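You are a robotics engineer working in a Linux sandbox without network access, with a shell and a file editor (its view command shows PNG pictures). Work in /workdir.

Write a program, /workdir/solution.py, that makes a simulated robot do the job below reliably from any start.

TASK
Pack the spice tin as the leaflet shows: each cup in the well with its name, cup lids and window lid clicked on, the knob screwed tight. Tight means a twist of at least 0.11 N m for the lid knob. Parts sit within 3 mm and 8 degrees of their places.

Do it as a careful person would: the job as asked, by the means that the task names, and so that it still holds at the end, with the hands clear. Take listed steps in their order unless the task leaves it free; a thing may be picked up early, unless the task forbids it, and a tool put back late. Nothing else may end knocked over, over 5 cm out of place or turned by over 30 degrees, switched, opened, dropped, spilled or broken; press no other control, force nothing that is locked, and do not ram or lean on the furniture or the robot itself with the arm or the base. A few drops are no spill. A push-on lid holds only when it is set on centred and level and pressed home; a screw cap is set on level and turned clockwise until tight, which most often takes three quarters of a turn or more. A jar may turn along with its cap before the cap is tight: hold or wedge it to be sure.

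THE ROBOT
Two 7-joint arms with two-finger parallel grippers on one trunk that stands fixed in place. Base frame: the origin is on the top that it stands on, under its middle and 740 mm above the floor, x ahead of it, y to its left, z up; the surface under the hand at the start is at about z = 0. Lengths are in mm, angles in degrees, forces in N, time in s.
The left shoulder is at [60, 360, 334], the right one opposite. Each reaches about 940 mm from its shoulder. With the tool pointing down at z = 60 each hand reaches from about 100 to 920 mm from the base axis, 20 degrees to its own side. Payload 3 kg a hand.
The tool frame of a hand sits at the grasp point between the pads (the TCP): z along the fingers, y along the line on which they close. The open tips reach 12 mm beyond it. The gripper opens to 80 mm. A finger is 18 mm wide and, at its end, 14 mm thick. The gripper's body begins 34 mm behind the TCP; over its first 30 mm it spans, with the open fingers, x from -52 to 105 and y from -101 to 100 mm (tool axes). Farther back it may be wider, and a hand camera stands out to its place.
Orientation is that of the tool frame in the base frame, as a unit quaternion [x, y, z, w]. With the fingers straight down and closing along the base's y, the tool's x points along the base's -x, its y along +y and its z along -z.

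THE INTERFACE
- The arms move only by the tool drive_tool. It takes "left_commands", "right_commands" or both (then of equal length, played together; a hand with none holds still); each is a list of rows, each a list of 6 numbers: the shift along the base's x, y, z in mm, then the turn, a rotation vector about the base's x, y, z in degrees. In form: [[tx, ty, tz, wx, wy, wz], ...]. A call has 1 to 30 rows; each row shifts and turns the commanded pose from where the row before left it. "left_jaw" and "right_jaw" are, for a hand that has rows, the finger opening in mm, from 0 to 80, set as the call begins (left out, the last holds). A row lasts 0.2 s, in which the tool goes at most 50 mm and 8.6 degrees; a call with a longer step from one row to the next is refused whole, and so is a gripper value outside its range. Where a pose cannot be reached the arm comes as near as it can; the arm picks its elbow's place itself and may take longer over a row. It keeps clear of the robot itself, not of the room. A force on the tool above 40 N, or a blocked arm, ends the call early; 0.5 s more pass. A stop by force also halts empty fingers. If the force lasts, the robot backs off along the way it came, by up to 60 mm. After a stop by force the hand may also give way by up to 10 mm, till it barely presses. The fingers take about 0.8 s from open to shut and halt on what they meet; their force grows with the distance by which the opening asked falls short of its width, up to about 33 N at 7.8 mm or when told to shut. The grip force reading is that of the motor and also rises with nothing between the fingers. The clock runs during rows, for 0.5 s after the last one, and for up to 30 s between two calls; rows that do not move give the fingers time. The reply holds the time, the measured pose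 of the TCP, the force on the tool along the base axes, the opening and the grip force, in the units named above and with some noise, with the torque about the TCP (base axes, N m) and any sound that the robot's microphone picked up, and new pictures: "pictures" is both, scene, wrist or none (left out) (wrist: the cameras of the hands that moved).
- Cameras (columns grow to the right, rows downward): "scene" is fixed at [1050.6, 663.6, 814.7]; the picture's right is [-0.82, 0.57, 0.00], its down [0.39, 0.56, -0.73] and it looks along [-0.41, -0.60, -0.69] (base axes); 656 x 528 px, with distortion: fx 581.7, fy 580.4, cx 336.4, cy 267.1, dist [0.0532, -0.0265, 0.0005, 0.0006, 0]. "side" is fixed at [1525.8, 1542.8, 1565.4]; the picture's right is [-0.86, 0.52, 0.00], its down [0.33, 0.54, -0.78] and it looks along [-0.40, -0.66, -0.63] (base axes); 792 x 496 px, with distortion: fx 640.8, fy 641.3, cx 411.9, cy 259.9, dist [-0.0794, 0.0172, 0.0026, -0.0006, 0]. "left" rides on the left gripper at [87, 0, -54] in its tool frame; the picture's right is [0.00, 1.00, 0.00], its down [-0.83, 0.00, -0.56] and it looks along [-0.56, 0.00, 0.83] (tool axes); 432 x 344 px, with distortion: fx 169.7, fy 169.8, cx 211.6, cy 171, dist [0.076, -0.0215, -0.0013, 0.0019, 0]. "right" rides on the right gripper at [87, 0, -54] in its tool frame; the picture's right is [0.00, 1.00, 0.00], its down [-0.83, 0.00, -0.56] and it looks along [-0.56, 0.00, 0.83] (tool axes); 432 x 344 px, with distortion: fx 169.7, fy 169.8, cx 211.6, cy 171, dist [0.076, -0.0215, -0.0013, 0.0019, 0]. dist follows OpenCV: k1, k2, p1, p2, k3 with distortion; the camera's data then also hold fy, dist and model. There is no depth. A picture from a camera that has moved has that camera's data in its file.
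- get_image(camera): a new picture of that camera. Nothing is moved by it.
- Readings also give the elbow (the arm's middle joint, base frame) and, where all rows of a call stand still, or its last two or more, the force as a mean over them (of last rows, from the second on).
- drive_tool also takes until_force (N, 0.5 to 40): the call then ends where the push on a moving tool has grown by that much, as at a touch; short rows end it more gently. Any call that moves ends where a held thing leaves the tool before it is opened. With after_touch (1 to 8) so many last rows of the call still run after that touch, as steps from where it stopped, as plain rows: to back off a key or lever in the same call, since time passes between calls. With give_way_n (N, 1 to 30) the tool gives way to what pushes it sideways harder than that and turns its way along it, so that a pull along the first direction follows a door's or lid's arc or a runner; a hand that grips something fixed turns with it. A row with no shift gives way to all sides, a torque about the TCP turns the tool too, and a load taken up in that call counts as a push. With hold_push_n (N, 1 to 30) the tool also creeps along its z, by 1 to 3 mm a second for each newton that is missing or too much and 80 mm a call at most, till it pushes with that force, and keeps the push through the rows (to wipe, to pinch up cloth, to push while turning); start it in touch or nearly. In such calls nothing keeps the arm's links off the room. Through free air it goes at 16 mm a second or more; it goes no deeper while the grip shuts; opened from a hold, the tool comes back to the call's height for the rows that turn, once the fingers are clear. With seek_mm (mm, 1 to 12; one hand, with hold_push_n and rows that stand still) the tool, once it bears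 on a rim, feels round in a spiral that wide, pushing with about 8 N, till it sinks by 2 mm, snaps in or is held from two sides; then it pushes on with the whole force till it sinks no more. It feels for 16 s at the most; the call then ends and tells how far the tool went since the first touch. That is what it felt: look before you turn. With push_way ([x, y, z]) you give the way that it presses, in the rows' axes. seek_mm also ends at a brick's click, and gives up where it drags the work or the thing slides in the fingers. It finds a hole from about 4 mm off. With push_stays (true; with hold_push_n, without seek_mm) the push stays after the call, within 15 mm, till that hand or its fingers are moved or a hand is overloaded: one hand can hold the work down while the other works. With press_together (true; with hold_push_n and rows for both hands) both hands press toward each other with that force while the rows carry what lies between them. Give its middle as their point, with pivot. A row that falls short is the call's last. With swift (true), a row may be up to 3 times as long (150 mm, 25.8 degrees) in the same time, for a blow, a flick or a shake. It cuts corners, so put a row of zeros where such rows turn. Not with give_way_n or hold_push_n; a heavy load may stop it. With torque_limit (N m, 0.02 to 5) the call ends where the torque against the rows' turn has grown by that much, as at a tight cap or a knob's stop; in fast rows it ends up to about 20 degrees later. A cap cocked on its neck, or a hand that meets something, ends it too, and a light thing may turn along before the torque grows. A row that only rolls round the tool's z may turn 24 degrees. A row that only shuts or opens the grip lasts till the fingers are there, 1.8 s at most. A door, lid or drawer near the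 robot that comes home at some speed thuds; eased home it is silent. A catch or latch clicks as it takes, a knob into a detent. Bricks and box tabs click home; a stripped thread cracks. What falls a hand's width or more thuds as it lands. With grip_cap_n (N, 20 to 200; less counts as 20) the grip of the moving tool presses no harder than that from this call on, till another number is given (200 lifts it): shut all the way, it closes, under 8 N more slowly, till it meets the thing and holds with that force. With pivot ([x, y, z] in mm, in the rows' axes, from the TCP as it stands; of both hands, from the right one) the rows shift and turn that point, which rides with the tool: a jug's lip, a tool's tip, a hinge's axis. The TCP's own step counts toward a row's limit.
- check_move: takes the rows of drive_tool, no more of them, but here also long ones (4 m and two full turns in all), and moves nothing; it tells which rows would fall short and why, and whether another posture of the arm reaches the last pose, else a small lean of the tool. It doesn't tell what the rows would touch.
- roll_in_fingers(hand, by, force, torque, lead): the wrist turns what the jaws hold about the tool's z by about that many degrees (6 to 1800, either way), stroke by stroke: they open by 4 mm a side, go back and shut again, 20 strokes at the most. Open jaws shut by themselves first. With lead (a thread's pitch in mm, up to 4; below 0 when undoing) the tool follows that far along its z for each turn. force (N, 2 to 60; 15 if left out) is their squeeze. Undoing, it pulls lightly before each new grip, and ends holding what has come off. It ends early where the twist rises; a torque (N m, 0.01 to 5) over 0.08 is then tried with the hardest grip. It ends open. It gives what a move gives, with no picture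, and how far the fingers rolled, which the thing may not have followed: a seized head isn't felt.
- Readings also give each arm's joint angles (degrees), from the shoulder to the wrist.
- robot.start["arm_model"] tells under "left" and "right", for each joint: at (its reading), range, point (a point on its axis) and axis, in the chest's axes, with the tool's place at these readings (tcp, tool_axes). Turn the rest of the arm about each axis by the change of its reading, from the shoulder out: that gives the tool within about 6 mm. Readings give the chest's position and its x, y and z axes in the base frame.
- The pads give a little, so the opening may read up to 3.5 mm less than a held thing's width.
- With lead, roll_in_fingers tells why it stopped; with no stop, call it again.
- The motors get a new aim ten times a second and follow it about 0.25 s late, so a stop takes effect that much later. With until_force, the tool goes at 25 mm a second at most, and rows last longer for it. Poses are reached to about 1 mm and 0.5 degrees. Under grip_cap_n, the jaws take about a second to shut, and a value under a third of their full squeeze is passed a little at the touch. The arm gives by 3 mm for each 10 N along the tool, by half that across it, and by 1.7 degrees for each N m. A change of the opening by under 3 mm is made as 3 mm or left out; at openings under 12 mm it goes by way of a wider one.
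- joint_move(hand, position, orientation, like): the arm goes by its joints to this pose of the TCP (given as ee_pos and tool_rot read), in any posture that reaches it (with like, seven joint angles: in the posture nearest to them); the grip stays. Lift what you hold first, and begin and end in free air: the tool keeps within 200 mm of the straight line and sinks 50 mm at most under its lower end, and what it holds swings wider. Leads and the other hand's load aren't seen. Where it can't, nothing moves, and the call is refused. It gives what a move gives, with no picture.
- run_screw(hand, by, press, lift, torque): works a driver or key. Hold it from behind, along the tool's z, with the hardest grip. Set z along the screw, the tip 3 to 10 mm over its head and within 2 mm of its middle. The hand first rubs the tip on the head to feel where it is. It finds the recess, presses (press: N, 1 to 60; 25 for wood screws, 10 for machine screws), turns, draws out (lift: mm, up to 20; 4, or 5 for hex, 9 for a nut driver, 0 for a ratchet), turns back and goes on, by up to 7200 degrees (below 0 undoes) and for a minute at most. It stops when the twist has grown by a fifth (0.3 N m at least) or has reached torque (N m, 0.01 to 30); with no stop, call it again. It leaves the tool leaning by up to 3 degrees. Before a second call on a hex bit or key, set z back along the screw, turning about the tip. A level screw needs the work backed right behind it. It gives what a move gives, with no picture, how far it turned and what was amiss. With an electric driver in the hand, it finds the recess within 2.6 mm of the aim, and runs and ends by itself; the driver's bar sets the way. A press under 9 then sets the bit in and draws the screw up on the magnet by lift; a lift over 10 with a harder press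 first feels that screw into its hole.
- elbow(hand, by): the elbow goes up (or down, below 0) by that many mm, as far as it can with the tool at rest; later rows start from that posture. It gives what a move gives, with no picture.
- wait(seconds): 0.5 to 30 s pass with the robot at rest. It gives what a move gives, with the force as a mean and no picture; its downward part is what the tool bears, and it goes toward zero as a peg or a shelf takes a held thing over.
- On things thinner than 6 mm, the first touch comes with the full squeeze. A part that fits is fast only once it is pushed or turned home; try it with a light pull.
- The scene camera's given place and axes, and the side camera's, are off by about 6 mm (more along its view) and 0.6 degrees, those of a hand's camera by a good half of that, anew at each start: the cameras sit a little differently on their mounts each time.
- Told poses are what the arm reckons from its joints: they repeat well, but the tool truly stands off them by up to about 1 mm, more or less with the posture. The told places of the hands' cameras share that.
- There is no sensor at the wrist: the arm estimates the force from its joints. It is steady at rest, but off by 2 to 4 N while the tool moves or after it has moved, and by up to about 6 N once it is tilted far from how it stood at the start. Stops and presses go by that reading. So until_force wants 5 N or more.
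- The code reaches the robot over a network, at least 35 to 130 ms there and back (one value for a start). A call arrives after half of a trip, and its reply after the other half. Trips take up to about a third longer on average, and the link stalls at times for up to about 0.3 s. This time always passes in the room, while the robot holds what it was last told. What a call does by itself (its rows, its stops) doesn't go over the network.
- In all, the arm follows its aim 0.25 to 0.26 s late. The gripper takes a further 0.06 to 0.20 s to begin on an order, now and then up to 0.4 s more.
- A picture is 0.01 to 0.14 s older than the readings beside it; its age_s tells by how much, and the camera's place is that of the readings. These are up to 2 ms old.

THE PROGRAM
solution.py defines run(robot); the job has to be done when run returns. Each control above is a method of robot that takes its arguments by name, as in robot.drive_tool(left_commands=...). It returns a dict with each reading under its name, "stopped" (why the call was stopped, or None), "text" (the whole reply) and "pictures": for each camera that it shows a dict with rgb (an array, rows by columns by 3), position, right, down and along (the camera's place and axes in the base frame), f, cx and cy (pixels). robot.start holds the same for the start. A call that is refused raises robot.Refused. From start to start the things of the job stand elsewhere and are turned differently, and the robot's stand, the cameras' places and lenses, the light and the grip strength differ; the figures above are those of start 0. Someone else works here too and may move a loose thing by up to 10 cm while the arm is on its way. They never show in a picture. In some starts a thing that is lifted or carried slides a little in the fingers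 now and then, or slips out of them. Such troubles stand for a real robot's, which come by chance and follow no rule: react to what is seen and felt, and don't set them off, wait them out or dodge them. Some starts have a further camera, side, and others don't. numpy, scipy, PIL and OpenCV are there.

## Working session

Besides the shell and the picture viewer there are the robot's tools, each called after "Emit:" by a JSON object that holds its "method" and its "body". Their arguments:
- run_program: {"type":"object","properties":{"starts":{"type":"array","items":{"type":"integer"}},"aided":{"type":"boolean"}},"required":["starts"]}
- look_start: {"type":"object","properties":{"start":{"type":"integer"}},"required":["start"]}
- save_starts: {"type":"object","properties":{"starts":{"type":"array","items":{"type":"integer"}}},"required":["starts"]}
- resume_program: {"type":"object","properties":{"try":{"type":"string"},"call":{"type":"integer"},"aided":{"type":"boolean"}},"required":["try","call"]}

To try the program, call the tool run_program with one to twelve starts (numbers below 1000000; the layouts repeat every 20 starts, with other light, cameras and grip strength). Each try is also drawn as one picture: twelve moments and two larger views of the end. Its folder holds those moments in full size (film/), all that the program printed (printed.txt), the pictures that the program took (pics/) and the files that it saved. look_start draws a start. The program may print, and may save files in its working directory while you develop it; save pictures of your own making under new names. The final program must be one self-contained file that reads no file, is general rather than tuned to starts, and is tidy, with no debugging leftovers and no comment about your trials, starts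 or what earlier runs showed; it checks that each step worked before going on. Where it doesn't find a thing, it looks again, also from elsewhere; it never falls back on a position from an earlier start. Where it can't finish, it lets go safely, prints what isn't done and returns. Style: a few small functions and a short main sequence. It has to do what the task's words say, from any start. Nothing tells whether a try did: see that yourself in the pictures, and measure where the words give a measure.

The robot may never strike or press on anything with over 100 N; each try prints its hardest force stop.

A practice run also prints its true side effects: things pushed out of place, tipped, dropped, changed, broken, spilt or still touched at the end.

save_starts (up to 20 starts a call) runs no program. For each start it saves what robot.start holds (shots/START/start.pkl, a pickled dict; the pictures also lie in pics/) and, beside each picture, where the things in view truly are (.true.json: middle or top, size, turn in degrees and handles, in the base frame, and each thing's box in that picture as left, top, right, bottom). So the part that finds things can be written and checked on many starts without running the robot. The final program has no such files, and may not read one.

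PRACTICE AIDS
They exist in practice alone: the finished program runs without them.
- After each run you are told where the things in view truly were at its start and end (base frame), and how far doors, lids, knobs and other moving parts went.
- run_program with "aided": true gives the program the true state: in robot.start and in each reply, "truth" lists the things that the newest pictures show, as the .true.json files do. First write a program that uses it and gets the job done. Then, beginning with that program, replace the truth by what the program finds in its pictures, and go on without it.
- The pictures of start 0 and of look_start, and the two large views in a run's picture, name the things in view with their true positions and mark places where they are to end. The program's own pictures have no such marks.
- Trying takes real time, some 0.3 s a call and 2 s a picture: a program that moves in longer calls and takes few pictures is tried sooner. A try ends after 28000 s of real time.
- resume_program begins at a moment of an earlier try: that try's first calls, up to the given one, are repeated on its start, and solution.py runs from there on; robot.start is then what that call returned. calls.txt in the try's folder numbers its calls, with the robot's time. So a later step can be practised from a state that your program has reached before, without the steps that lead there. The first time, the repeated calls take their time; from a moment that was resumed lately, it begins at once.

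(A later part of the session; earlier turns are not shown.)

```bash
cd /workdir && sed -n 520,1000p solution.py
```

```text
    line((-10, 8.8), (-33, 8.8), 9.5, TOP, WOOD), line((-12, 8.9), (-30, 8.9), 2.4, FOOT, WOOD),
    line((-37.9, 3.5), (-37.9, 0), 2.7, MARK, WOOD, 0.4),
    line((-33, 6.9), (-16, 6.9), 12.8), line((-11.3, 4), (-11.3, 0), 13, FOOT, EDGE, 0.8)]), 1)

CUP = Kind("cup", [np.vstack([rim, circle(26.2, 4, FOOT)]) for rim in CUP_RIMS],
           ((25.8, 23.8), 34), [(0, 0, 26, 36)], (0, 0, 40.5), 51, 68, 135)
CUP_LID = Kind("cup lid", [np.vstack([circle(26.2, 9, MARK), circle(-20.3, 9, MARK), circle(6.4, 19.3)])],
               ((26.2, 20.3), 9), [(0, 0, 26, 9), (0, 0, 7, 20)], (0, 0, 23), 12.5, 30, 135)
INNER_LID = Kind("inner lid", [np.vstack([circle(102.8, 4.2), circle(-95.9, 4.2, MARK), CRADLES])],
                 ((102.8, 95.9), 4), [(0, 0, 103, 5), (0, 0, 9, 19), *CRADLE_ENDS],
                 (0, 0, 18.5), 16.8, 36, 145, round=False)
SCOOP = Kind("scoop", [SCOOP_OUTLINE], None,
             [(x, 0, 10, 13) for x in (-29, -15, 0, 15, 29)], (4.5, 0, 14.5), 10.9, 30, 125, round=False)
WINDOW_LID = Kind("window lid", [np.vstack([circle(107.7, 14.7), circle(-84.7, 14.7, MARK)])],
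                  ((107.7, 84.7), 14.7), [(0, 0, 108, 15), (0, 0, 10, 40)], (0, 0, 29), 19.1, 40, 155)
KNOB = Kind("knob", [np.vstack([circle(14.6, 21.7), circle(14.6, 13.7, FOOT)])],
            ((14.6,), 20), [(0, 0, 15, 24)], (0, 0, 22), 28.4, 48, 155)
KINDS = CUP, CUP_LID, INNER_LID, SCOOP, WINDOW_LID, KNOB
LOOSE_FITS, LIDS = (CUP, INNER_LID, SCOOP), (CUP_LID, INNER_LID, WINDOW_LID)
CUP_LID_EDGES = np.vstack([*CUP_LID.outlines, circle(6.5, 9, FOOT), circle(6.5, 18.9, FOOT)])
HELD_CUP_LID = CUP_LID_EDGES[CUP_LID_EDGES[:, 0] < 14]  # the stem hides the far side


@dataclass(eq=False)
class Thing:
    kind: Kind
    name: str
    pose: np.ndarray
    score: float = 1.0


def cradles_yaw(view, lid):
    """The inner lid's pose, turned to where its red cradles are seen."""
    walls = np.c_[CRADLES[:, :2] - 1.5 * CRADLES[:, 3:5], CRADLES[:, 2]]
    points = np.array([carry(lid @ pose([0, 0], yaw), walls) for yaw in range(180)])
    redness = np.clip(tint(view.colours(points))[..., 0], 0, 0.6) * view.shows(points)
    return lid @ pose([0, 0], redness.mean(1).argmax())


def find_scoops(view, z=0):
    """The poses of slim wooden things of a scoop's length; x leads from the bowl to the handle."""
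    grid = view.ground(z + 8, 1.0)
    colour = tint(view.colours(grid))
    wood = (colour[..., 0] - colour[..., 1] > 0.38) & (colour[..., 1] < -0.15) & view.shows(grid)
    count, blobs, stats, _ = cv2.connectedComponentsWithStats(wood.astype(np.uint8))
    for blob in range(1, count):
        if 600 < stats[blob, cv2.CC_STAT_AREA] < 2400:
            points = grid[blobs == blob][:, :2]
            way = np.linalg.svd(points - points.mean(0), full_matrices=False)[2]
            length, width = ((points - points.mean(0)) @ way.T).T
            if 66 < np.ptp(length) < 92 and np.ptp(width) < 34:
                middle = (length.min() + length.max()) / 2
                ends = [width[(np.abs(length - middle - side * 20) < 10)].std() for side in (-1, 1)]
                yield pose([*(points.mean(0) + middle * way[0]), z], heading(way[0] * np.sign(ends[0] - ends[1])))


def candidates(view, kind):
    """Rough poses on the table, each with a score, at which a thing of this kind may stand."""
    if kind is SCOOP:
        return [(0.9, guess) for guess in find_scoops(view)]
    found = [(score, pose(middle)) for score, middle in find_rings(view, *kind.rings, least=0.5)[:12]]
    return [(score, cradles_yaw(view, guess)) for score, guess in found] if kind is INNER_LID else found


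def colour_of(view, where, radius, z):
    return np.median(tint(view.colours(drum(where @ pose([0, 0, z]), radius, 0))), 0)


def spice_of(view, cup):
    colour = colour_of(view, cup, 9, 33)
    return min(SPICES, key=lambda name: np.linalg.norm((colour - SPICES[name]) * [3, 1, 1]))


def is_dark(view, knob):
    return colour_of(view, knob, 8, 22)[2] < colour_of(view, knob, 32, 0)[2] - 0.07


def distinct(things):
    """Of things that overlap, the one seen best."""
    kept = []
    for thing in sorted(things, key=lambda thing: -thing.score - 0.2 * (thing.kind is not KNOB)):
        reaches = [10 if item.kind is SCOOP else 0.8 * item.kind.radius for item in [thing] + kept]
        if all(apart(thing.pose, other.pose) > reaches[0] + reach for other, reach in zip(kept, reaches[1:])):
            kept.append(thing)
    return kept


def locate(view, kind, guess, outlines=None):
    """The level pose near guess at which the picture shows a part, and how well it does."""
    guesses = [guess @ pose([shift, 0]) for shift in ((0, -4, 4) if kind is SCOOP else (0,))]
    return best_fit([view], outlines or kind.outlines, guesses, (4, 4, 0, 0, 0, 4 * (not kind.round)))


def locate_freely(views, kind, guesses):
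    """The pose near the guesses, at any height and tilt, at which several pictures show a part."""
    return best_fit(views, kind.tops, guesses, (4, 4, 4, 6, 6, 4 * (not kind.round)))


def search(views, kind, near, others, count=60000):
    """Looks for a part that has fallen near a pose and may lie aslant; the parts at the other poses are not it."""
    random = np.random.default_rng(0)
    outline = kind.tops[-1][::len(kind.tops[-1]) // 40]

    def vacant(places):
        taken = np.reshape([other[:3, 3] for other in others], (-1, 3))
        return np.linalg.norm(places[..., None, :] - taken, axis=-1).min(-1, initial=99) > 14

    def best_of(places, turns, keep):
        upright = turns.as_matrix()[:, 2, 2]
        lowest = places[:, 2] - (kind is not SCOOP) * 0.8 * kind.radius * np.sqrt(np.maximum(1 - upright ** 2, 0))
        possible = vacant(places) & (lowest > -3) & (upright > 0.7)
        places, turns = places[possible], turns[possible]
        batches = zip(*(np.array_split(rows, len(places) // 500 + 1) for rows in (places, turns.as_matrix())))
        scores = np.concatenate([sum(view.edginess(outline, *batch) for view in views) for batch in batches])
        order = np.argsort(-scores)[:keep]
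        return places[order], turns[order]

    def drawn():
        places = np.c_[random.normal(near[:2, 3], 35, (count, 2)), random.uniform(-2, 95, count)]
        tipping = np.c_[random.normal(0, 1, (count, 2)) * random.choice([2, 8, 18], (count, 1)), np.zeros(count)]
        spin = Rotation.from_euler("z", random.uniform(0, 360, count), degrees=True)
        return places, Rotation.from_rotvec(tipping, degrees=True) * spin

    found = [near]
    for _ in range(8):
        places, turns = best_of(*drawn(), 150)
        for spread in (4, 3, 2, 1.5, 1, 0.7):
            picks = np.arange(40 * len(places)) % len(places)
            shakes = random.normal(0, spread, (len(picks), 6)) * (np.arange(len(picks)) >= len(places))[:, None]
            twists = Rotation.from_rotvec(shakes[:, 3:] / kind.radius)
            places, turns = best_of(places[picks] + shakes[:, :3], twists * turns[picks], 100)
        found.append(nudged(pose(places[0]), [0, 0, 0, *turns[0].as_rotvec(degrees=True)]))
    fits = [locate_freely(views, kind, [guess]) for guess in found]
    return first_of_the_best([(where, quality * vacant(where[:3, 3])) for where, quality in fits])


def find_things(view, known=()):
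    """The loose parts that stand on the table in a picture; the known ones are tried at their places, too."""
    things = []
    for kind in KINDS:
        for score, guess in candidates(view, kind) + [(0.7, thing.pose) for thing in known if thing.kind is kind]:
            slant = view.slant(guess[:3, 3])
            on_table = (view.off_table(drum(guess, kind.radius + 8, 0)) == 0).mean() > 0.25
            if slant > 1.15 or not on_table or kind is KNOB and not is_dark(view, guess):
                continue
            where, quality = locate(view, kind, guess)
            if quality > 0.5 and score + quality > 1.25:
                name = spice_of(view, where) if kind is CUP else kind.name
                things.append(Thing(kind, name, where, (score + quality) / 2 - 0.1 * slant))
    return distinct(things)


# ---------------------------------------------------------------- parts that have tipped over

def turned_piece(*edges):
    return np.vstack([circle(radius, z)[::2] for radius, z in edges])[:, :3]


def block(*sides):
    return np.array(list(product(*sides)), float)


# The convex pieces of the small parts, each with how far it shows the part's own colour.
PIECES = {
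    CUP: [(turned_piece((24, 0)), 0), (turned_piece((25, 0), (26.2, 4)), 0.3),
          (turned_piece((26.2, 4), (26.2, 30.3)), 1),
          (turned_piece((26, 30.3), (25.7, 36)), 0.3), (turned_piece((23, 36)), 1)],
    SCOOP: [(block((-37, -10), (-8.8, 8.8), (0, 12.8)), 1), (block((-10, 37.5), (-5.8, 5.8), (0, 12.3)), 1)],
    KNOB: [(turned_piece((8.5, 0), (8.5, 11)), 1), (turned_piece((8.5, 11), (14.6, 13.7), (14.6, 21.7)), 1)]}
RESTING_TILTS = {CUP: (0, 65, 90, 180), SCOOP: (0, 90, 180, 270), KNOB: (0, 66, 90, 180)}
COLOURS = {**SPICES, "scoop": (0.35, -0.42, 0.03), "knob": (0, 0, -0.25)}


def lowest_point(kind, where):
    return min(carry(where, points)[:, 2].min() for points, _ in PIECES[kind])


def hollowness(views, scoop):
    """How much darker than the handle a scoop's bowl looks in the pictures that face its open side."""
    def brightness(view, xs):
        return np.percentile(5 * tint(view.colours(carry(scoop, block(xs, (-3, 0, 3), (12.3,)))))[:, 2], 30)

    ways = [view.eye - scoop[:3, 3] for view in views]
    facing = [view for view, way in zip(views, ways) if way @ scoop[:3, 2] > 0.25 * np.linalg.norm(way)]
    handle, bowl = (0, 8, 16, 24), (-28, -24, -20, -16)
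    return np.mean([brightness(view, handle) - brightness(view, bowl) for view in facing] or [HOLLOW])


def likeness(colours, usual, thing):
    """How far each colour leads from the usual one to that of a part, and not elsewhere, from 0 to 1."""
    way = COLOURS[thing.name] - usual
    share = ((colours - usual) * way).sum(-1) / np.maximum((way * way).sum(-1), 0.03)
    stray = np.linalg.norm(colours - usual - np.clip(share, 0, 2)[..., None] * way, axis=-1)
    return (np.clip(share / 0.7, 0, 1) * np.exp(-(stray / 0.45) ** 2)).astype(np.float32)


def patches(view, thing, z):
    """The middles of the patches at a height that have about the colour and the size of a part."""
    grid, size = view.ground(z, 1.0), 2 * thing.kind.radius + thing.kind.height
    colours = view.colours(grid)
    usual = cv2.medianBlur(colours.astype(np.uint8), 2 * int(0.8 * size) + 1)
    alike = ((likeness(tint(colours), tint(usual), thing) > 0.55) & view.shows(grid)).astype(np.uint8)
    count, blobs, stats, _ = cv2.connectedComponentsWithStats(cv2.morphologyEx(alike, cv2.MORPH_OPEN, np.ones((7, 7))))
    return [grid[blobs == blob][:, :2].mean(0) for blob in range(1, count)
            if stats[blob, cv2.CC_STAT_AREA] > 350 and stats[blob, 2:4].max() < size]


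def contours(image):
    return cv2.GaussianBlur(image, (0, 0), 0.8) - cv2.GaussianBlur(image, (0, 0), 2.8)


def contours_seen(view, thing, grid):
    """The borders of what has a part's colour in a picture, laid out on a level grid."""
    colours, shown, table = tint(view.colours(grid)), view.shows(grid), view.off_table(grid) == 0
    return contours(likeness(colours, np.median(colours[table if table.sum() > shown.sum() / 2 else shown], 0), thing))


def contours_expected(view, kind, where, middle, half):
    """The borders that a part at a pose would show on a level grid round a middle."""
    image, toward = np.zeros((2 * half, 2 * half), np.uint8), (view.eye - where[:3, 3]) @ where[:3, :3]
    for points, shade in sorted(PIECES[kind], key=lambda piece: piece[0].mean(0) @ toward):
        corners = 8 * (view.crossing(carry(where, points), middle[2]) - middle[:2] + half)
        cv2.fillConvexPoly(image, cv2.convexHull(corners.astype(np.int32)), 255 * shade, cv2.LINE_AA, 3)
    return contours(image.astype(np.float32))


def resting_poses(kind, spot, floor, aslant):
    """The poses in which a part may rest over a spot; with aslant, only those of a round one that lean."""
    for tilt, yaw in product(RESTING_TILTS[kind], range(0, 360, 6)):
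        if not (kind.round and tilt % 180 == 0 and (yaw or aslant)):
            where = pose(spot, yaw) @ rolled([0, 0, 0], tilt) @ pose([0, 0, -kind.height / 2])
            yield nudged(where, [0, 0, floor - lowest_point(kind, where)])


def tipped_pose(views, thing, spot, floors, window):
    """The pose, within a window round a spot and on one of the floors, in which a part fits the pictures best."""
    kind, half = thing.kind, int(1.25 * thing.kind.radius) + 12
    ticks, fits = np.arange(-half - window, half + window), []
    for floor in floors:
        middle = np.array([*spot, floor + kind.height / 2])
        grid = middle + np.dstack([*np.meshgrid(ticks, ticks), np.zeros((len(ticks),) * 2)])
        images = [contours_seen(view, thing, grid) for view in views]
        for where in resting_poses(kind, spot, floor, aslant=len(floors) > 1):
            shapes = [contours_expected(view, kind, where, middle, half) for view in views]
            match = np.mean([cv2.matchTemplate(*pair, cv2.TM_CCORR_NORMED) for pair in zip(images, shapes)], axis=0)
            _, quality, _, corner = cv2.minMaxLoc(match)
            fits.append((nudged(where, [*(np.array(corner) - window), 0]), quality))
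    if kind is SCOOP:
        fits = [(where, quality * (1 + min(hollowness(views, where), 0.8) / 2)) for where, quality in fits]
    where, quality = max(fits, key=lambda result: result[1])
    found = carry(where, np.array([0, 0, kind.height / 2]))[:2]
    return (where, quality) if window <= 20 else tipped_pose(views, thing, found, floors, 20)


# ---------------------------------------------------------------- the arms

TRAVEL, LOW_CARRY, REACH, WRIST_OFFSET, WRIST_RANGE = 135.0, 45.0, (272.0, 700.0), 88.0, (-105.0, 195.0)
FREE_LEAN = 32.0  # a hand that leans further has to lean away from its shoulder, or the forearm comes too low
CAMERA, STILL = np.array([87.0, 0.0, -54.0]), [0.0] * 6
GRIPPER_BODY = np.s_[-25:, 100:-100]  # where each picture of a hand's camera shows the white gripper
FOREARM_SWEEP = turned_piece((150, -152), (180, -168), (192, -207))  # where the forearm may end, in the tool's axes


def hand_pose(position, yaw, lean=0.0):
    """The fingers point down and the camera is on the side away from yaw; a lean lifts the camera."""
    matrix = pose(position, yaw)
    matrix[:3, :3] = matrix[:3, :3] @ Rotation.from_euler("y", 180 + lean, degrees=True).as_matrix()
    return matrix


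def hand_yaw(tool):
    return heading(tool[:, 1]) - 90


def straightened(tool):
    return hand_pose(tool[:3, 3], hand_yaw(tool)) if tilt_of(tool) > FREE_LEAN else tool


def wrist_point(tool):
    return tool[:2, 3] - 210 * tool[:2, 2]


def hand_points(opening):
    """Points on the fingers, the gripper's body, the camera and the wrist, in the tool's axes."""
    fingers = [(x, side * (opening / 2 + y), z) for x in (-9, 9) for side in (-1, 1)
               for y, z in ((0, 12.5), (14, 12.5), (14, 2), (20, -8), (26, -20))]
    body = [(side * x, y, z) for y in np.linspace(-102, 102, 13) for side in (-1, 1)
            for x, z in ((21, -34), (31, -52), (31, -78), (31, -104))]
    fittings = [(x, y, z) for y in (-22, 0, 22)
                for x, z in ((-52, -45), (-52, -70), (40, -62), (60, -62), (77, -53), (95, -49), (112, -62))]
    wrist = [(*(52 * along(yaw)), z) for yaw in range(0, 360, 45) for z in (-110, -150, -190)]
    return np.array(fingers + body + fittings + wrist)


def lowest_level(lean):
    """The least height of the TCP at which a leaning hand is clear of the table."""
    return 2.5 - carry(hand_pose([0, 0, 0], 0, lean), hand_points(60))[:, 2].min()


class Arm:
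    def __init__(self, robot, name):
        self.robot, self.name, self.side = robot, name, 1 if name == "left" else -1
        self.shoulder = np.array([60.0, 360.0 * self.side])
        self.border = 130.0  # how far it may reach across the middle while the other arm is parked
        self.mount, self.balance, self.sounds = np.zeros(6), np.ones(3), ""
        self.held, self.grip = None, None
        self.read(robot.start)

    def read(self, reply):
        self.tool = pose(reply[self.name + "_ee_pos"])
        self.tool[:3, :3] = Rotation.from_quat(reply[self.name + "_tool_rot"]).as_matrix()
        self.opening, self.push = reply[self.name + "_opening"], reply[self.name + "_contact_force"][2]
        self.swing = np.prod(np.sin(np.radians(reply[self.name + "_joint angles"][1:3])))
        self.stopped = reply.get("stopped") or ""
        self.sounds += str(reply.get("heard") or "")

    def look(self):
        picture = self.robot.get_image(camera=self.name)["pictures"][self.name]
        return View(dict(picture, rgb=picture["rgb"] * self.balance), self.tool, self.opening, self.mount)

    def bearing(self, tool):
        return heading(tool[:2, 3] - self.shoulder)

    def wrist(self, tool):
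        """The hand's turn against the line from the shoulder, counted as the last joint runs."""
        return wrap(self.side * (self.bearing(tool) - hand_yaw(tool)) - 45) + 45

    def upright(self, position, wrist):
        return hand_pose(position, self.bearing(pose(position)) - self.side * wrist)

    def reaches(self, tool):
        distance, wrist = np.linalg.norm(wrist_point(tool) - self.shoulder), self.wrist(tool)
        return (REACH[0] + 25 * (wrist > 130) < distance < REACH[1] - WRIST_OFFSET * tool[2, 2]
                and WRIST_RANGE[0] < wrist < WRIST_RANGE[1] and self.side * tool[1, 3] > -self.border
                and (tilt_of(tool) < FREE_LEAN or abs(wrap(heading(-tool[:2, 2]) - self.bearing(tool))) < 35))

    def strain(self, tool):
        """A cost that grows with the reach, the wrist's turn, and the turn from where the hand is."""
        return (np.linalg.norm(tool[:2, 3] - self.shoulder) / 10 + abs(self.wrist(tool) - 20) / 15
                + abs(wrap(hand_yaw(tool) - hand_yaw(self.tool))) / 36)

    def rows(self, start, goal, step):
        """Rows from one pose to another that turn the way round which the wrist allows."""
        turn = self.bearing(goal) - self.bearing(start) - self.side * (self.wrist(goal) - self.wrist(start))
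        first, last = (Rotation.from_matrix(end[:3, :3]) for end in (start, goal))
        tipping = (Rotation.from_euler("z", -turn, degrees=True) * last * first.inv()).as_rotvec(degrees=True)
        shift = goal[:3, 3] - start[:3, 3]
        count = int(max(np.linalg.norm(shift) / step, np.hypot(turn, np.linalg.norm(tipping)) / 8)) + 1
        shares = np.linspace(0, 1, count + 1)
        turns = (Rotation.from_euler("z", turn * shares, degrees=True)
                 * Rotation.from_rotvec(np.outer(shares, tipping), degrees=True))
        return [[*(shift / count).tolist(), *row]
                for row in (turns[1:] * turns[:-1].inv()).as_rotvec(degrees=True).tolist()]

    def drive(self, rows, jaw=None, **options):
        """Plays the rows till they end or are stopped; notices when the hand has lost its load."""
        if jaw is not None:
            options[self.name + "_jaw"] = float(jaw)
        for start in range(0, len(rows), 30):
            self.read(self.robot.drive_tool(**{self.name + "_commands": rows[start:start + 30]}, **options))
            if self.held and ("left the tool" in self.stopped or self.opening < self.held.kind.width / 2):
                thing, self.held = self.held, None
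                thing.pose = self.tool @ self.grip
                raise Astray(self, thing)
            if self.stopped:
                break

    def go(self, *goals, step=None, within=3.0, rest=0, jaw=None):
        """Moves through free air by these poses, and makes up for what is missing at the last."""
        step = step or (22 if self.held else 40)
        for _ in range(4):
            path = [self.tool, *goals]
            self.drive(sum((self.rows(*leg, step) for leg in zip(path, path[1:])), []) + [STILL] * rest, jaw)
            if self.stopped:
                raise OutOfReach(f"the {self.name} arm was stopped on its way")
            goals, miss = goals[-1:], np.linalg.norm(self.tool[:3, 3] - goals[-1][:3, 3])
            if miss < within:
                return
        if miss > 3:
            raise OutOfReach(f"the {self.name} arm does not get to its place")

    def rise(self, z):
        if self.tool[2, 3] < z - 3:
            self.go(raised(self.tool, z), step=12 if self.held else 20, within=15)

    def lift_elbow(self):
        """Brings the elbow back over the arm once it has swung toward the leaflet or the wall."""
        if abs(self.swing) > 0.3:
            self.read(self.robot.elbow(hand=self.name, by=150))

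    def low_level(self):
        """The tool's height at which the held thing just passes over what lies on the table."""
        return LOW_CARRY + self.tool[2, 3] - (self.tool @ self.grip)[2, 3]

    def berth(self, goal):
        """How far from the tin's wall the tool has to stay to carry the held thing low to a goal."""
        return max(self.held.kind.radius, 105 if max(tilt_of(self.tool), tilt_of(goal)) > 10 else 42) + 15

    def feel_to(self, z, step):
        """Moves the tool to a height, or till it meets resistance; returns how far above that height it is."""
        self.drive(self.rows(self.tool, raised(self.tool, z), step), until_force=7.0)
        return self.tool[2, 3] - z

    def shut_on(self, thing, width):
        """Shuts the fingers on a thing; tells whether they hold it, and opens them again if not."""
        opening = self.opening
        self.drive([STILL], jaw=0)
        if self.stopped or abs(self.opening - width) > 3:
            self.drive([STILL] * 3, jaw=min(opening, 80))
            return False
        self.held = thing
        return True

    def pull_free(self):
        """Lifts the held thing a little; if it holds fast, lets it go where it was."""
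        start, kind = self.tool[2, 3], self.held.kind
        if self.feel_to(start + 20, step=3) < -4:
            self.feel_to(start, step=3)
            self.let_go(kind.opening)
            raise Trouble(f"the {kind.name} is stuck where it does not belong")

    def roll(self, by, torque):
        """Turns the knob in the fingers along its thread; returns how far they rolled."""
        lead = np.sign(by) * KNOB_PITCH
        reply = self.robot.roll_in_fingers(hand=self.name, by=by, force=20, torque=torque, lead=lead)
        self.read(reply)
        return reply["fingers rolled"]

    def ease(self):
        if self.push > 3:
            self.drive([[0, 0, (self.push - 1) / 2.8, 0, 0, 0]])

    def let_go(self, opening):
        self.ease()
        self.held = None
        self.drive([STILL] * 3, jaw=opening)


# ---------------------------------------------------------------- what stands where

LEAFLET_TOP, LEAFLET_SLOPE = 272.0, 0.55  # the standing leaflet leans back, away from the tin


class Bench:
    """The two arms and what they have seen: the tin, what is packed in it, and the loose things."""

    def __init__(self, robot):
        self.arms = self.left, self.right = Arm(robot, "left"), Arm(robot, "right")
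        self.tin, self.packed, self.middle = None, {}, 0.0
        self.things, self.overviews, self.tried = [], {}, []
        self.rim = TIN_OUTLINE

    def filled(self):
        return [name for name in SPICES if name in self.packed]

    def note_packed(self, key, kind, where):
        self.packed[key] = Thing(kind, key, np.linalg.inv(self.tin) @ where)

    def remeasure(self, key, views, guess):
        """Notes where near a guess the pictures show a packed part."""
        kind = self.packed[key].kind
        spreads = (2, 2, 0, 0, 0, 2 * (not kind.round))
        where, quality = best_fit(views, kind.tops, around(guess, 1.5), spreads, (1, 0.8, 0.6))
        self.note_packed(key, kind, where if quality > 0.4 else guess)

    def home(self, arm):
        return hand_pose([470, arm.side * max(360, arm.side * self.middle + 380), 330], 0)

    def park(self, arm):
        if np.abs(arm.tool - self.home(arm)).max() > 15:
            self.travel(arm, self.home(arm))

    def other(self, arm):
        return self.right if arm is self.left else self.left

    def use(self, arm):
        self.park(self.other(arm))
        arm.border = abs(self.home(self.other(arm))[1, 3]) - 230
        return arm

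    def inward(self, point):
```

```bash
cd /workdir && ls runs/061_start100 runs/061_start100/film | head -50; cat runs/061_start103/printed.txt; tail -25 runs/061_start100/calls.txt | cut -c1-260
```

```text
runs/061_start100:
calls.txt
film
film.png
pics
printed.txt
solution.py

runs/061_start100/film:
00_0s.png
01_48s.png
02_94s.png
03_141s.png
04_200s.png
05_282s.png
06_391s.png
07_536s.png
08_737s.png
09_862s.png
10_1008s.png
11_1143s.png
Looking round, as the cup lid has gone astray.
The tin is packed and the knob is tight.
625 988.1 s get_image
626 988.9 s drive_tool
627 989.7 s drive_tool
628 990.5 s drive_tool
629 991.3 s drive_tool
630 993.3 s drive_tool
631 994.5 s drive_tool
632 996.0 s drive_tool
633 1000.4 s drive_tool
634 1002.4 s drive_tool
635 1005.4 s drive_tool
636 1005.5 s get_image
637 1006.7 s drive_tool
638 1008.1 s drive_tool
639 1008.9 s drive_tool
640 1009.7 s drive_tool
641 1010.6 s drive_tool
642 1011.4 s drive_tool
643 1014.6 s drive_tool
644 1066.0 s roll_in_fingers
645 1125.2 s roll_in_fingers
646 1137.5 s roll_in_fingers
647 1138.9 s drive_tool
648 1139.9 s drive_tool
649 1143.3 s drive_tool
```

View /workdir/runs/061_start103/film.png

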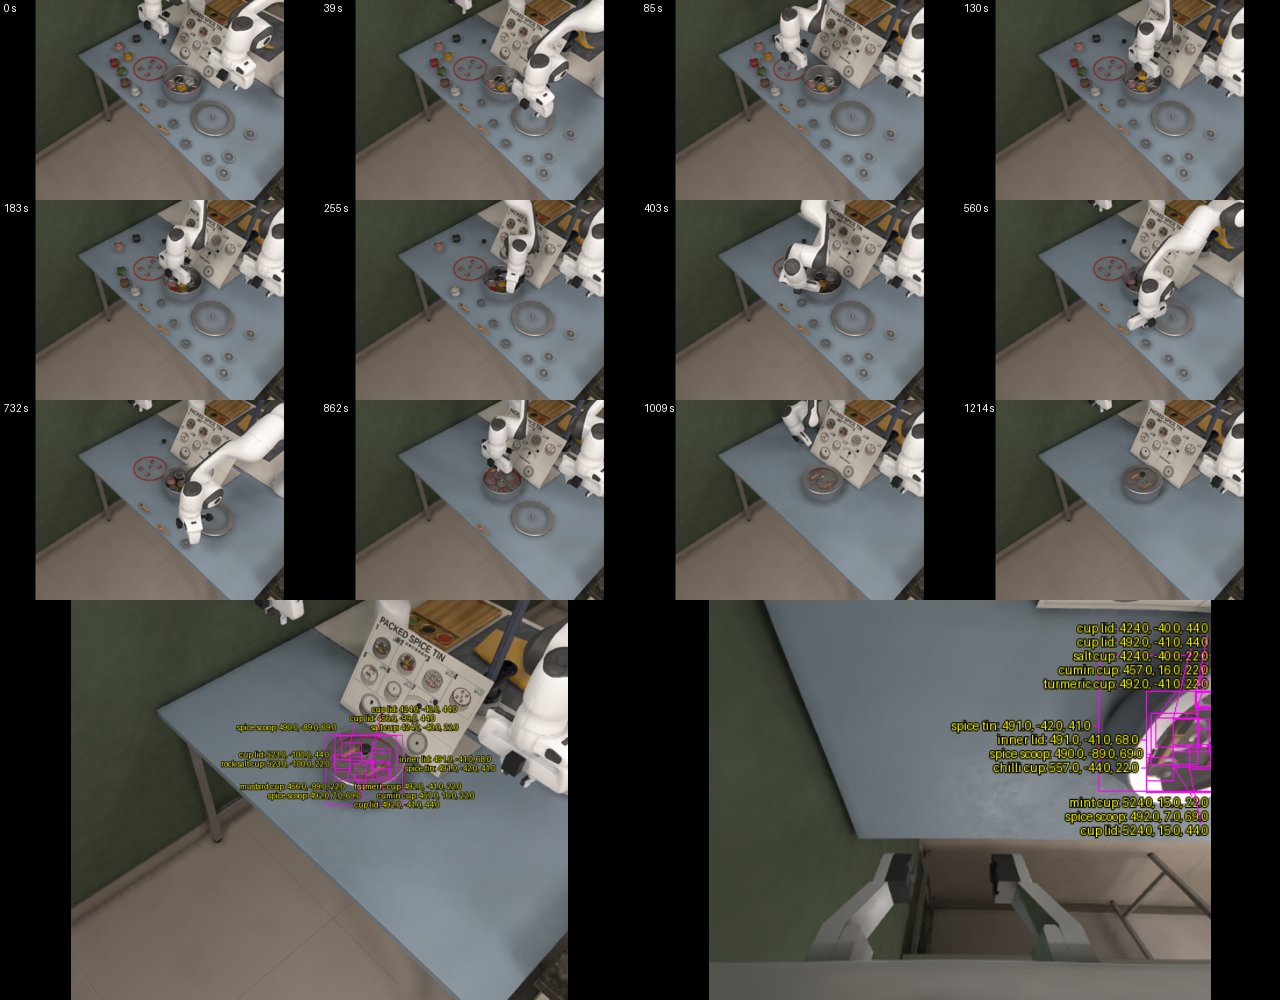

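```bash
cd /workdir && sed -n 1000,1420p solution.py
```

```text
    def inward(self, point):
        """The nearest point that is well away from the leaflet and the table's ends."""
        return np.clip(point, [460, self.middle - 420], [900, self.middle + 420])

    def in_the_open(self, point):
        return (self.inward(point) == point).all()

    def travel(self, arm, goal, **options):
        """Goes above the things to a pose, and turns the hand only well away from the table's borders."""
        path = [straightened(arm.tool), straightened(goal)]
        if apart(*path) > 60 or abs(arm.wrist(goal) - arm.wrist(arm.tool)) > 25:
            path[1:1] = [nudged(end, [*(self.inward(end[:2, 3]) - end[:2, 3]), 0]) for end in path]
        way = np.vstack([np.linspace(start[:2, 3], end[:2, 3], 20) for start, end in zip(path, path[1:])])
        low = arm.held and max(tilt_of(arm.tool), tilt_of(goal)) < 27 and self.beside_tin(way, arm.berth(goal)).all()
        level = arm.low_level() if low else TRAVEL + 15 * ("window lid" in self.packed)
        path = path[int(tilt_of(arm.tool) <= FREE_LEAN):] + [goal] * int(tilt_of(goal) > FREE_LEAN)
        arm.rise(level)
        arm.lift_elbow()
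        arm.go(*[raised(end, max(end[2, 3], level)) for end in path], within=8, **options)

    def beside_tin(self, points, margin):
        return np.linalg.norm(points - self.tin[:2, 3], axis=-1) > TIN_RADIUS + margin

    def bring(self, arm, goal):
        """Carries the held thing toward a pose over the tin, low and over bare table as far as it can."""
        size = arm.held.kind.radius
        spots = np.array([(x, self.middle + y) for x in range(480, 721, 20) for y in range(-400, 401, 20)])
        low, high = (np.linspace(np.tile(end[:2, 3], (len(spots), 1)), spots, 30) for end in (arm.tool, goal))
        cost = np.where(self.beside_tin(low, arm.berth(goal) + 5).all(0), 0, np.inf)
        for way, weight in ((low, 1), (high, 2)):
            risky = ~self.beside_tin(way, size)
            for thing in self.things:
                risky |= np.linalg.norm(way - thing.pose[:2, 3], axis=-1) < thing.kind.radius + size
            cost += np.linalg.norm(way[-1] - way[0], axis=1) * (weight + 6 * risky.mean(0))
        stop = arm.upright([*spots[cost.argmin()], 0], arm.wrist(goal))
        if size < 50 and cost.min() < np.inf and arm.reaches(stop):
            self.travel(arm, stop)

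    def look_from(self, arm, tool, **options):
        self.travel(arm, tool, rest=2, **options)
        return arm.look()

    def notice(self, view):
        """Brings the list of loose things up to date with a picture; returns those that it shows."""
        view.hide(drum(self.tin, TIN_RADIUS + 2, TIN_RIM + 3))
        found = [thing for thing in find_things(view, self.things) if apart(thing.pose, self.tin) > TIN_RADIUS]

        def gone(thing):
            plain = view.shows(drum(thing.pose, min(thing.kind.radius, 60), thing.kind.height)).all()
            return plain and view.slant(thing.pose[:3, 3]) < 0.75 or any(
                apart(thing.pose, other.pose) < 25 and other.score > thing.score - 0.15 for other in found)

        self.things = distinct([thing for thing in self.things if not gone(thing)] + found)
        return [thing for thing in found if thing in self.things]

    def overview(self, arm, outward=False):
        """Pictures of the table on this arm's side of the tin, ahead or toward the table's end."""
        if outward:
            stations = [(x, y, 230, -85, 0) for x, y in ((620, 170), (620, 340), (620, 480), (400, 480), (400, 300))]
        else:
            stations = [(620, y, 215, 0, 0) for y in (100, 290, 480)] + [(440, y, 225, 0, 20) for y in (480, 270)]
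        for x, y, z, wrist, lean in stations:
            position = [x, self.middle + arm.side * y, z]
            tool = arm.upright(position, wrist) if outward else hand_pose(position, 0, lean)
            yield self.look_from(self.use(arm), tool, jaw=80)

    def survey(self, arm, outward=False):
        for station, view in enumerate(self.overview(arm, outward)):
            self.overviews[arm.name, outward, station] = view
            self.notice(view)

    def recall(self, name):
        """The loose thing of this name that is next to take, or None; looks over the table again if none is known."""
        for arm, outward in [(arm, outward) for outward in (False, True) for arm in self.arms[::-1]] + [(None, None)]:
            known = [thing for thing in self.things if thing.name == name]
            if known:
                best = max(thing.score for thing in known)
                return min((thing for thing in known if thing.score > best - 0.12),
                           key=lambda thing: apart(thing.pose, self.tin))
            if arm:
                self.survey(arm, outward)
        return None

    def off_table(self, points):
        return np.min([view.off_table(points) for view in self.overviews.values()], axis=0)

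    def clearance(self, tool, opening, taken=None):
        """How far the hand at this pose stays from the tin's wall and from all parts but one."""
        points = carry(tool, hand_points(opening))
        outward = np.linalg.norm(points[:, :2] - self.tin[:2, 3], axis=1) - TIN_RADIUS
        gaps = [np.maximum(outward - 1 if self.beside_tin(tool[:2, 3], 0) else -outward - 3, points[:, 2] - TIN_RIM)]
        parts = [(thing.kind, thing.pose) for thing in self.things if thing is not taken]
        for kind, where in parts + [(thing.kind, self.tin @ thing.pose) for thing in self.packed.values()]:
            for x, y, radius, height in kind.body * int(apart(where, tool) < 250):
                offset = points - carry(where, np.array([x, y, height]))
                gaps.append(np.maximum(np.linalg.norm(offset[:, :2], axis=1) - radius, offset[:, 2]))
        return np.min(gaps)

    def hidden(self, tool, thing):
        """Whether the tin's wall stands between the camera of a hand at this pose and a thing beside it."""
        sight = np.linspace(carry(tool, CAMERA), thing.pose[:3, 3] + [0, 0, thing.kind.height / 2], 30)
        outside = self.beside_tin(sight[:, :2], 0)
        return outside[-1] and (sight[~outside, 2] < TIN_RIM + 8).any()

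    def intrusion(self, tool):
        """How far the hand at this pose, or the forearm's end, juts into the leaflet or beyond the table's ends."""
        def feet(points):
            points = carry(tool, points)
            slid = np.minimum(points + points[:, 2:] * [LEAFLET_SLOPE, 0, -1], [560, np.inf, 0])
            return slid[(points[:, 2] < LEAFLET_TOP) & self.beside_tin(slid[:, :2], 10)]

        hand, forearm = feet(hand_points(60) * [1.15, 1.15, 1]), feet(FOREARM_SWEEP)
        hand = hand[(hand[:, 0] < 420) | (np.abs(hand[:, 1] - self.middle) > 480)]
        forearm = forearm[(forearm[:, 0] < 420) & (np.abs(forearm[:, 1] - self.middle) < 340)]
        return sum(weight * self.off_table(points).max() for points, weight in ((hand, 1), (forearm, 3)) if len(points))

    def tin_outline(self, view, tin):
        """The edges that the tin shows from above, with what is packed in it so far."""
        def shown(key):
            return moved(self.packed[key].kind.tops[0], self.packed[key].pose)

        if "window lid" in self.packed:
            return shown("window lid")
        if "inner lid" in self.packed:
            inside = [shown("inner lid")]
        else:
            inside = [shown(name + " lid" if name + " lid" in self.packed else name) for name in self.filled()]
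            inside.append(label_outline(view, tin, self.filled()))
        return np.vstack([self.rim, seen_inside(view, tin, np.vstack(inside))])

    def tin_guesses(self, view):
        """Groups of poses that the tin may have, the likeliest first."""
        yield around(self.tin, 3)
        if "inner lid" not in self.packed and (guess := find_open_tin(view, self.filled())) is not None:
            yield around(guess, 3)
        rings = ((107.7, 84.7), WINDOW_SEAT + 14.7) if "window lid" in self.packed else ((105.2,), TIN_RIM)
        for _, middle in find_rings(view, *rings, least=0.3)[:2]:
            yield [pose(middle, yaw_of(self.tin) + turn) for turn in sorted(range(-28, 29, 4), key=abs)]

    def track(self, view):
        """Finds the tin in a picture, where it was or elsewhere; tells whether it did.

        The hand stands a little off its told place, so the camera's height is trued up on the tin, too.
        """
        spreads = (5, 5, 1, 0, 0, 3 * ("window lid" not in self.packed))
        fits = []
        for guesses in self.tin_guesses(view):
            fits += [fit([view], self.tin_outline(view, guess), guess, spreads) for guess in guesses]
            tin, quality = max(fits, key=lambda result: result[1])
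            if quality > 0.65:
                break
        found = quality > (0.35 if apart(tin, self.tin) < 2 else 0.45) and abs(tin[2, 3]) < 3
        if found:
            self.tin, view.eye = raised(tin, 0), view.eye - [0, 0, tin[2, 3]]
        return found


def find_tin(bench, arm):
    """Looks for the empty tin, first in the middle of the table and then beside it."""
    for x, y in ((540, -40), (640, -40), (540, 200), (540, -200), (440, 0)):
        tin = find_open_tin(bench.look_from(arm, hand_pose([x, y, 290], 0, 10), jaw=80))
        if tin is not None:
            return tin
    raise Trouble("the tin is not to be seen")


def views_of_tin(bench, arm):
    """Pictures of the open tin from all round."""
    views = []
    for wrist, z in ((-90, 135), (-25, 190), (45, 108), (115, 190), (180, 108)):
        tool = arm.upright([*bench.tin[:2, 3], z], wrist)
        views.append(bench.look_from(bench.use(arm), nudged(tool, [*(35 * along(hand_yaw(tool))), 0]), jaw=80))
    return views


def true_up(bench, arm):
    """Learns from the empty tin a camera's mounting error and colour cast, and where light glints on the rim."""
    arm.balance *= white_balance(arm.look().rgb[GRIPPER_BODY])
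    for attempt in range(3):
        if bench.tin is None or attempt:
            bench.tin = find_tin(bench, bench.use(arm))
            bench.middle = bench.middle or bench.tin[1, 3]
        views = views_of_tin(bench, arm)
        try:
            arm.mount, bench.tin = calibrate(views)
        except Trouble:
            continue
        glint, quality = fit([view.remount(arm.mount) for view in views], TIN_OUTLINE, bench.tin)
        arm.balance *= white_balance(salt_label_colours(views, bench.tin))
        if quality > 0.5:
            bench.rim = moved(TIN_OUTLINE, np.linalg.inv(bench.tin) @ glint)
        return
    raise Trouble(f"the {arm.name} camera could not be trued up on the tin's labels")


def measure_play(bench):
    """Finds the tin by its rim alone, and how the uppermost lids, which have some play, lie in it."""
    views = views_of_tin(bench, min(bench.arms, key=lambda arm: apart(arm.tool, bench.tin)))
    if bench.track(views[1]):
        contents, (tin, quality) = bench.tin, fit(views, bench.rim, bench.tin)
        if quality > 0.35:
            bench.tin = tin
            for key in ["inner lid"] if "inner lid" in bench.packed else [name + " lid" for name in SPICES]:
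                bench.remeasure(key, views, contents @ bench.packed[key].pose)


# ---------------------------------------------------------------- taking and putting down

@dataclass
class Step:
    """One part to be packed."""
    key: str        # what it is called once it is in
    kind: Kind
    wanted: str     # the name of the loose thing
    base: str       # the packed part that it rests on, or None for the tin itself
    seat: np.ndarray  # its pose on that base
    entry: float    # the height over the seat at which it may first touch


@dataclass
class Grip:
    arm: Arm
    tool: np.ndarray
    opening: float
    width: float
    plain: bool     # whether the part can be packed as it is held
    blame: int = 12  # what it counts against a like grip that this one was tried


def seat_pose(bench, step):
    return bench.tin @ (bench.packed[step.base].pose if step.base else np.eye(4)) @ step.seat


def seat_turns(bench, step, seat):
    """The turns about its seat's axis with which a part may go in, the best first."""
    if step.kind is SCOOP:
        return [0]
    if step.kind is INNER_LID:
        return [0, 180]
    if apart(seat, bench.tin) < 30:
        return sorted(range(0, 360, 60), key=lambda turn: abs(wrap(yaw_of(seat) + turn)))
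    outward = heading(seat[:2, 3] - bench.tin[:2, 3]) - yaw_of(seat)
    return [outward + turn for turn in ((0, 180) if step.kind is CUP else (0, 25, -25, 180))]


def setting_pose(bench, step, arm, grip, seat):
    """The pose of the tool that holds the part on its seat, or None where this arm cannot."""
    for turn in seat_turns(bench, step, seat):
        tool = seat @ pose([0, 0], turn) @ np.linalg.inv(grip)
        if arm.reaches(tool):
            return tool
    return None


def grip_choices(thing):
    """Ways to take a thing: the tool's pose, the opening before and after, and how awkward it is."""
    kind = thing.kind
    ways = [(kind.grip, turn, kind.opening, kind.width, 0) for turn in range(0, 360, 180 if kind is SCOOP else 10)]
    if kind is SCOOP:
        ways += [((15, 0, kind.grip[2]), half + askew, 30 + 0.6 * abs(askew), kind.width, 10 + abs(askew))
                 for half in (0, 180) for askew in (0, -15, 15, -25, 25, -35, 35, -43, 43)]
        ways += [((0, 0, kind.grip[2]), turn, 80, 75, 60) for turn in (90, 270)]
    for point, turn, opening, width, awkward in ways:
        for lean, rise in [(0, 0), (25, 2.5)] + [(0, 2.5), (0, 5)] * int(thing.pose[2, 3] > 2):
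            tool = hand_pose(carry(thing.pose, np.array(point)) + [0, 0, rise], yaw_of(thing.pose) + turn, lean)
            crooked = np.degrees(abs(tool[:3, 1] @ thing.pose[:3, 2]))
            if crooked < 12:
                yield tool, opening, width, awkward + (lean or 6 * rise) + 2 * round(crooked)


def held_pose(thing, tool):
    """A thing's pose in the axes of the tool once the fingers have shut on it and turned it their way."""
    askew, where = hand_yaw(tool) - yaw_of(thing.pose), thing.pose
    if thing.kind.round:
        where = where @ pose([0, 0], askew)
    elif thing.kind is SCOOP:
        where = pose(tool[:2, 3], wrap(askew, 90)) @ pose(-tool[:2, 3]) @ where
    held = np.linalg.inv(tool) @ where
    held = nudged(np.eye(4), [0, 0, 0, np.degrees(np.arctan(held[1, 2] / held[2, 2])), 0, 0]) @ held
    return nudged(held, [0, -held[1, 3], 0])


def choose_grip(bench, step, thing, tried=()):
    """The grip that keeps the hand clear of everything, needs no second one if it can, and was not tried."""
    best, seat = (np.inf, None), seat_pose(bench, step)
    for tool, opening, width, awkward in grip_choices(thing):
        arms = [arm for arm in bench.arms if arm.reaches(tool)]
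        clearance = bench.clearance(tool, opening, thing) if arms else 0
        if clearance < 2.5:
            continue
        cost = awkward + 4 * bench.intrusion(tool) - 3 * min(clearance, 15)
        cost += 20 * bench.hidden(nudged(tool, [0, 0, 20]), thing)
        for arm in arms:
            plain = not awkward and setting_pose(bench, step, arm, held_pose(thing, tool), seat) is not None
            alike = [old for old in tried if old.arm is arm and abs(arm.wrist(old.tool) - arm.wrist(tool)) < 25]
            total = cost + arm.strain(tool) + sum(old.blame for old in alike) + 70 * (not plain)
            best = min(best, (total, Grip(arm, tool, opening, width, plain)), key=lambda choice: choice[0])
    if best[1] is None:
        raise Trouble(f"no hand can get at the {thing.kind.name}")
    return best[1]


def take(bench, thing, grip):
    """Comes down to a thing, looks once more and shuts the fingers; tells whether they hold it."""
    arm, kind = grip.arm, thing.kind
    above = max(grip.tool[2, 3] + 12, thing.pose[2, 3] + kind.height + 22)
    arm.go(raised(grip.tool, above), step=14, rest=2, jaw=grip.opening)
    where, quality = locate(arm.look(), kind, thing.pose, kind.outlines[-1:])
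    if bench.hidden(arm.tool, thing):
        where = thing.pose
    elif quality < 0.42:
        return False
    tool, thing.pose = where @ np.linalg.inv(thing.pose) @ grip.tool, where
    arm.go(raised(tool, above), within=0.5)
    short = arm.feel_to(tool[2, 3], step=3.5)
    if short > 2:
        return False
    arm.grip = held_pose(thing, arm.tool)
    return arm.shut_on(thing, grip.width)


def free_spots(bench, arm):
    """Places on the table, near and roomy ones first, where the held thing is out of the way and easy to take."""
    size = arm.held.kind.radius
    nearest, margin = (560, 100) if arm.held.kind is KNOB else (440, size + 25)

    def room(spot):
        return min([apart(spot, thing.pose) - thing.kind.radius - size for thing in bench.things] + [45])

    def free(spot):
        return room(spot) > 20 and apart(spot, bench.tin) > 235 and not bench.off_table(drum(spot, margin, 0)).any()

    spots = [pose([x, bench.middle + y]) for x in range(nearest, 730, 20) for y in range(-460, 461, 20)]
    return sorted(filter(free, spots),
                  key=lambda spot: apart(spot, arm.tool) + apart(spot, bench.tin) - 10 * room(spot))


def aside_poses(bench, arm, step=None):
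    """The poses at which the tool can set the held thing on the table; with a step, ready to be packed."""
    kind, seat = arm.held.kind, step and seat_pose(bench, step)
    for spot in free_spots(bench, arm):
        where = pose(spot[:2, 3], yaw_of(seat if step and kind is SCOOP else arm.tool @ arm.grip))
        tools = [where @ pose([0, 0], turn) @ np.linalg.inv(arm.grip) for turn in sorted(range(-160, 181, 20), key=abs)]
        tools = [tool for tool in tools if arm.reaches(tool) and bench.clearance(tool, 80) > 8
                 and bench.intrusion(tool) < 10 and (tilt_of(tool) < 10 or bench.in_the_open(wrist_point(tool)))]
        if tools and (not step or choose_grip(bench, step, Thing(kind, "", tools[0] @ arm.grip)).plain):
            yield tools[0]


def put_aside(bench, arm, step=None):
    """Sets the held thing down on a free place of the table."""
    thing = arm.held
    for tool in chain(aside_poses(bench, arm, step), aside_poses(bench, arm)):
        bench.travel(arm, tool)
        if arm.feel_to(tool[2, 3] - 3, step=4) < 11:
            arm.let_go(min(80, arm.opening + 14))
            bench.things.append(Thing(thing.kind, thing.name, tool @ arm.grip))
            return
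    raise Trouble(f"there is no free place for the {thing.kind.name}")


def fetch(bench, step):
    """Finds the step's part, looks at it again from close by and takes it; returns the arm that holds it."""
    for _ in range(12):
        thing = bench.recall(step.wanted)
        if thing is None:
            raise Astray(bench.right, Thing(step.kind, step.wanted, bench.tin))
        first = choose_grip(bench, step, thing, bench.tried)
        bench.tried.append(first)
        arm = bench.use(first.arm)
        view = bench.look_from(arm, raised(first.tool, step.kind.hover), jaw=80)
        seen = [new for new in bench.notice(view) if new.name == thing.name and apart(new.pose, thing.pose) < 15]
        if not seen:
            bench.things = [other for other in bench.things if other is not thing]
            bench.notice(bench.look_from(arm, raised(arm.tool, 230)))
            continue
        thing = seen[0]
        grip = choose_grip(bench, step, thing, bench.tried[:-1])
        if grip.arm is not arm or abs(arm.wrist(grip.tool) - arm.wrist(first.tool)) > 35:
            continue
        arm.go(raised(grip.tool, arm.tool[2, 3]), jaw=grip.opening)
        if take(bench, thing, grip):
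            bench.things.remove(thing)
            if grip.plain:
                return arm
            put_aside(bench, arm, step)
    raise Trouble(f"the {step.kind.name} could not be taken")


# ---------------------------------------------------------------- packing

def find_held(view, kind, expected):
    """The pose of a part in the fingers; a lid, or a part that seems to have slid, is fitted more freely."""
    outline, reaches = HELD_CUP_LID if kind is CUP_LID else kind.outlines[-1], (2.5, 1.5, 1, 0.6)
    where, quality = fit([view], outline, expected, (3, 0.1, 0.7, 0, 1, 0), reaches)
    unmoved = np.abs(where - expected).max() < 1.2 and abs(tilt_of(where) - tilt_of(expected)) < 1
    if quality > 0.55 and kind not in LIDS and (unmoved or kind is CUP):
        return where, quality
    slides = [expected @ pose([x, 0, z]) for z in (0, -3, 3) for x in (0, -4, 4) if z <= 0 or not x]
    return best_fit([view], [outline], slides, (3, 0.4, 2, 0, 1 if kind in LIDS else 0.2, 0), reaches)


def hide_held(view, kind, where):
    """Leaves a held part out of a picture, but for the window of a large lid."""
    if kind is SCOOP:
        view.hide(carry(where, block((-39, 39), (-10, 10), (0, 14))))
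    elif kind.radius < 50:
        view.hide(drum(where, kind.radius + 1, kind.height))
    else:
        for yaw in range(0, 360, 15):
            view.hide(carry(where, np.array([[*(radius * along(yaw + turn)), z] for radius in kind.rings[0]
                                             for turn in (-8, 8) for z in (-1, kind.rings[1] + 1)])))


def check_hold(arm, view):
    """Measures how the part lies in the fingers now, and hides it in the view; tells whether it was seen."""
    kind, expected = arm.held.kind, arm.tool @ arm.grip
    where, quality = find_held(view, kind, expected)
    slid = np.linalg.norm((where - expected)[:3, 3]) > 2
    if quality > (0.5 if slid else 0.65):
        arm.grip = np.linalg.inv(arm.tool) @ where
```

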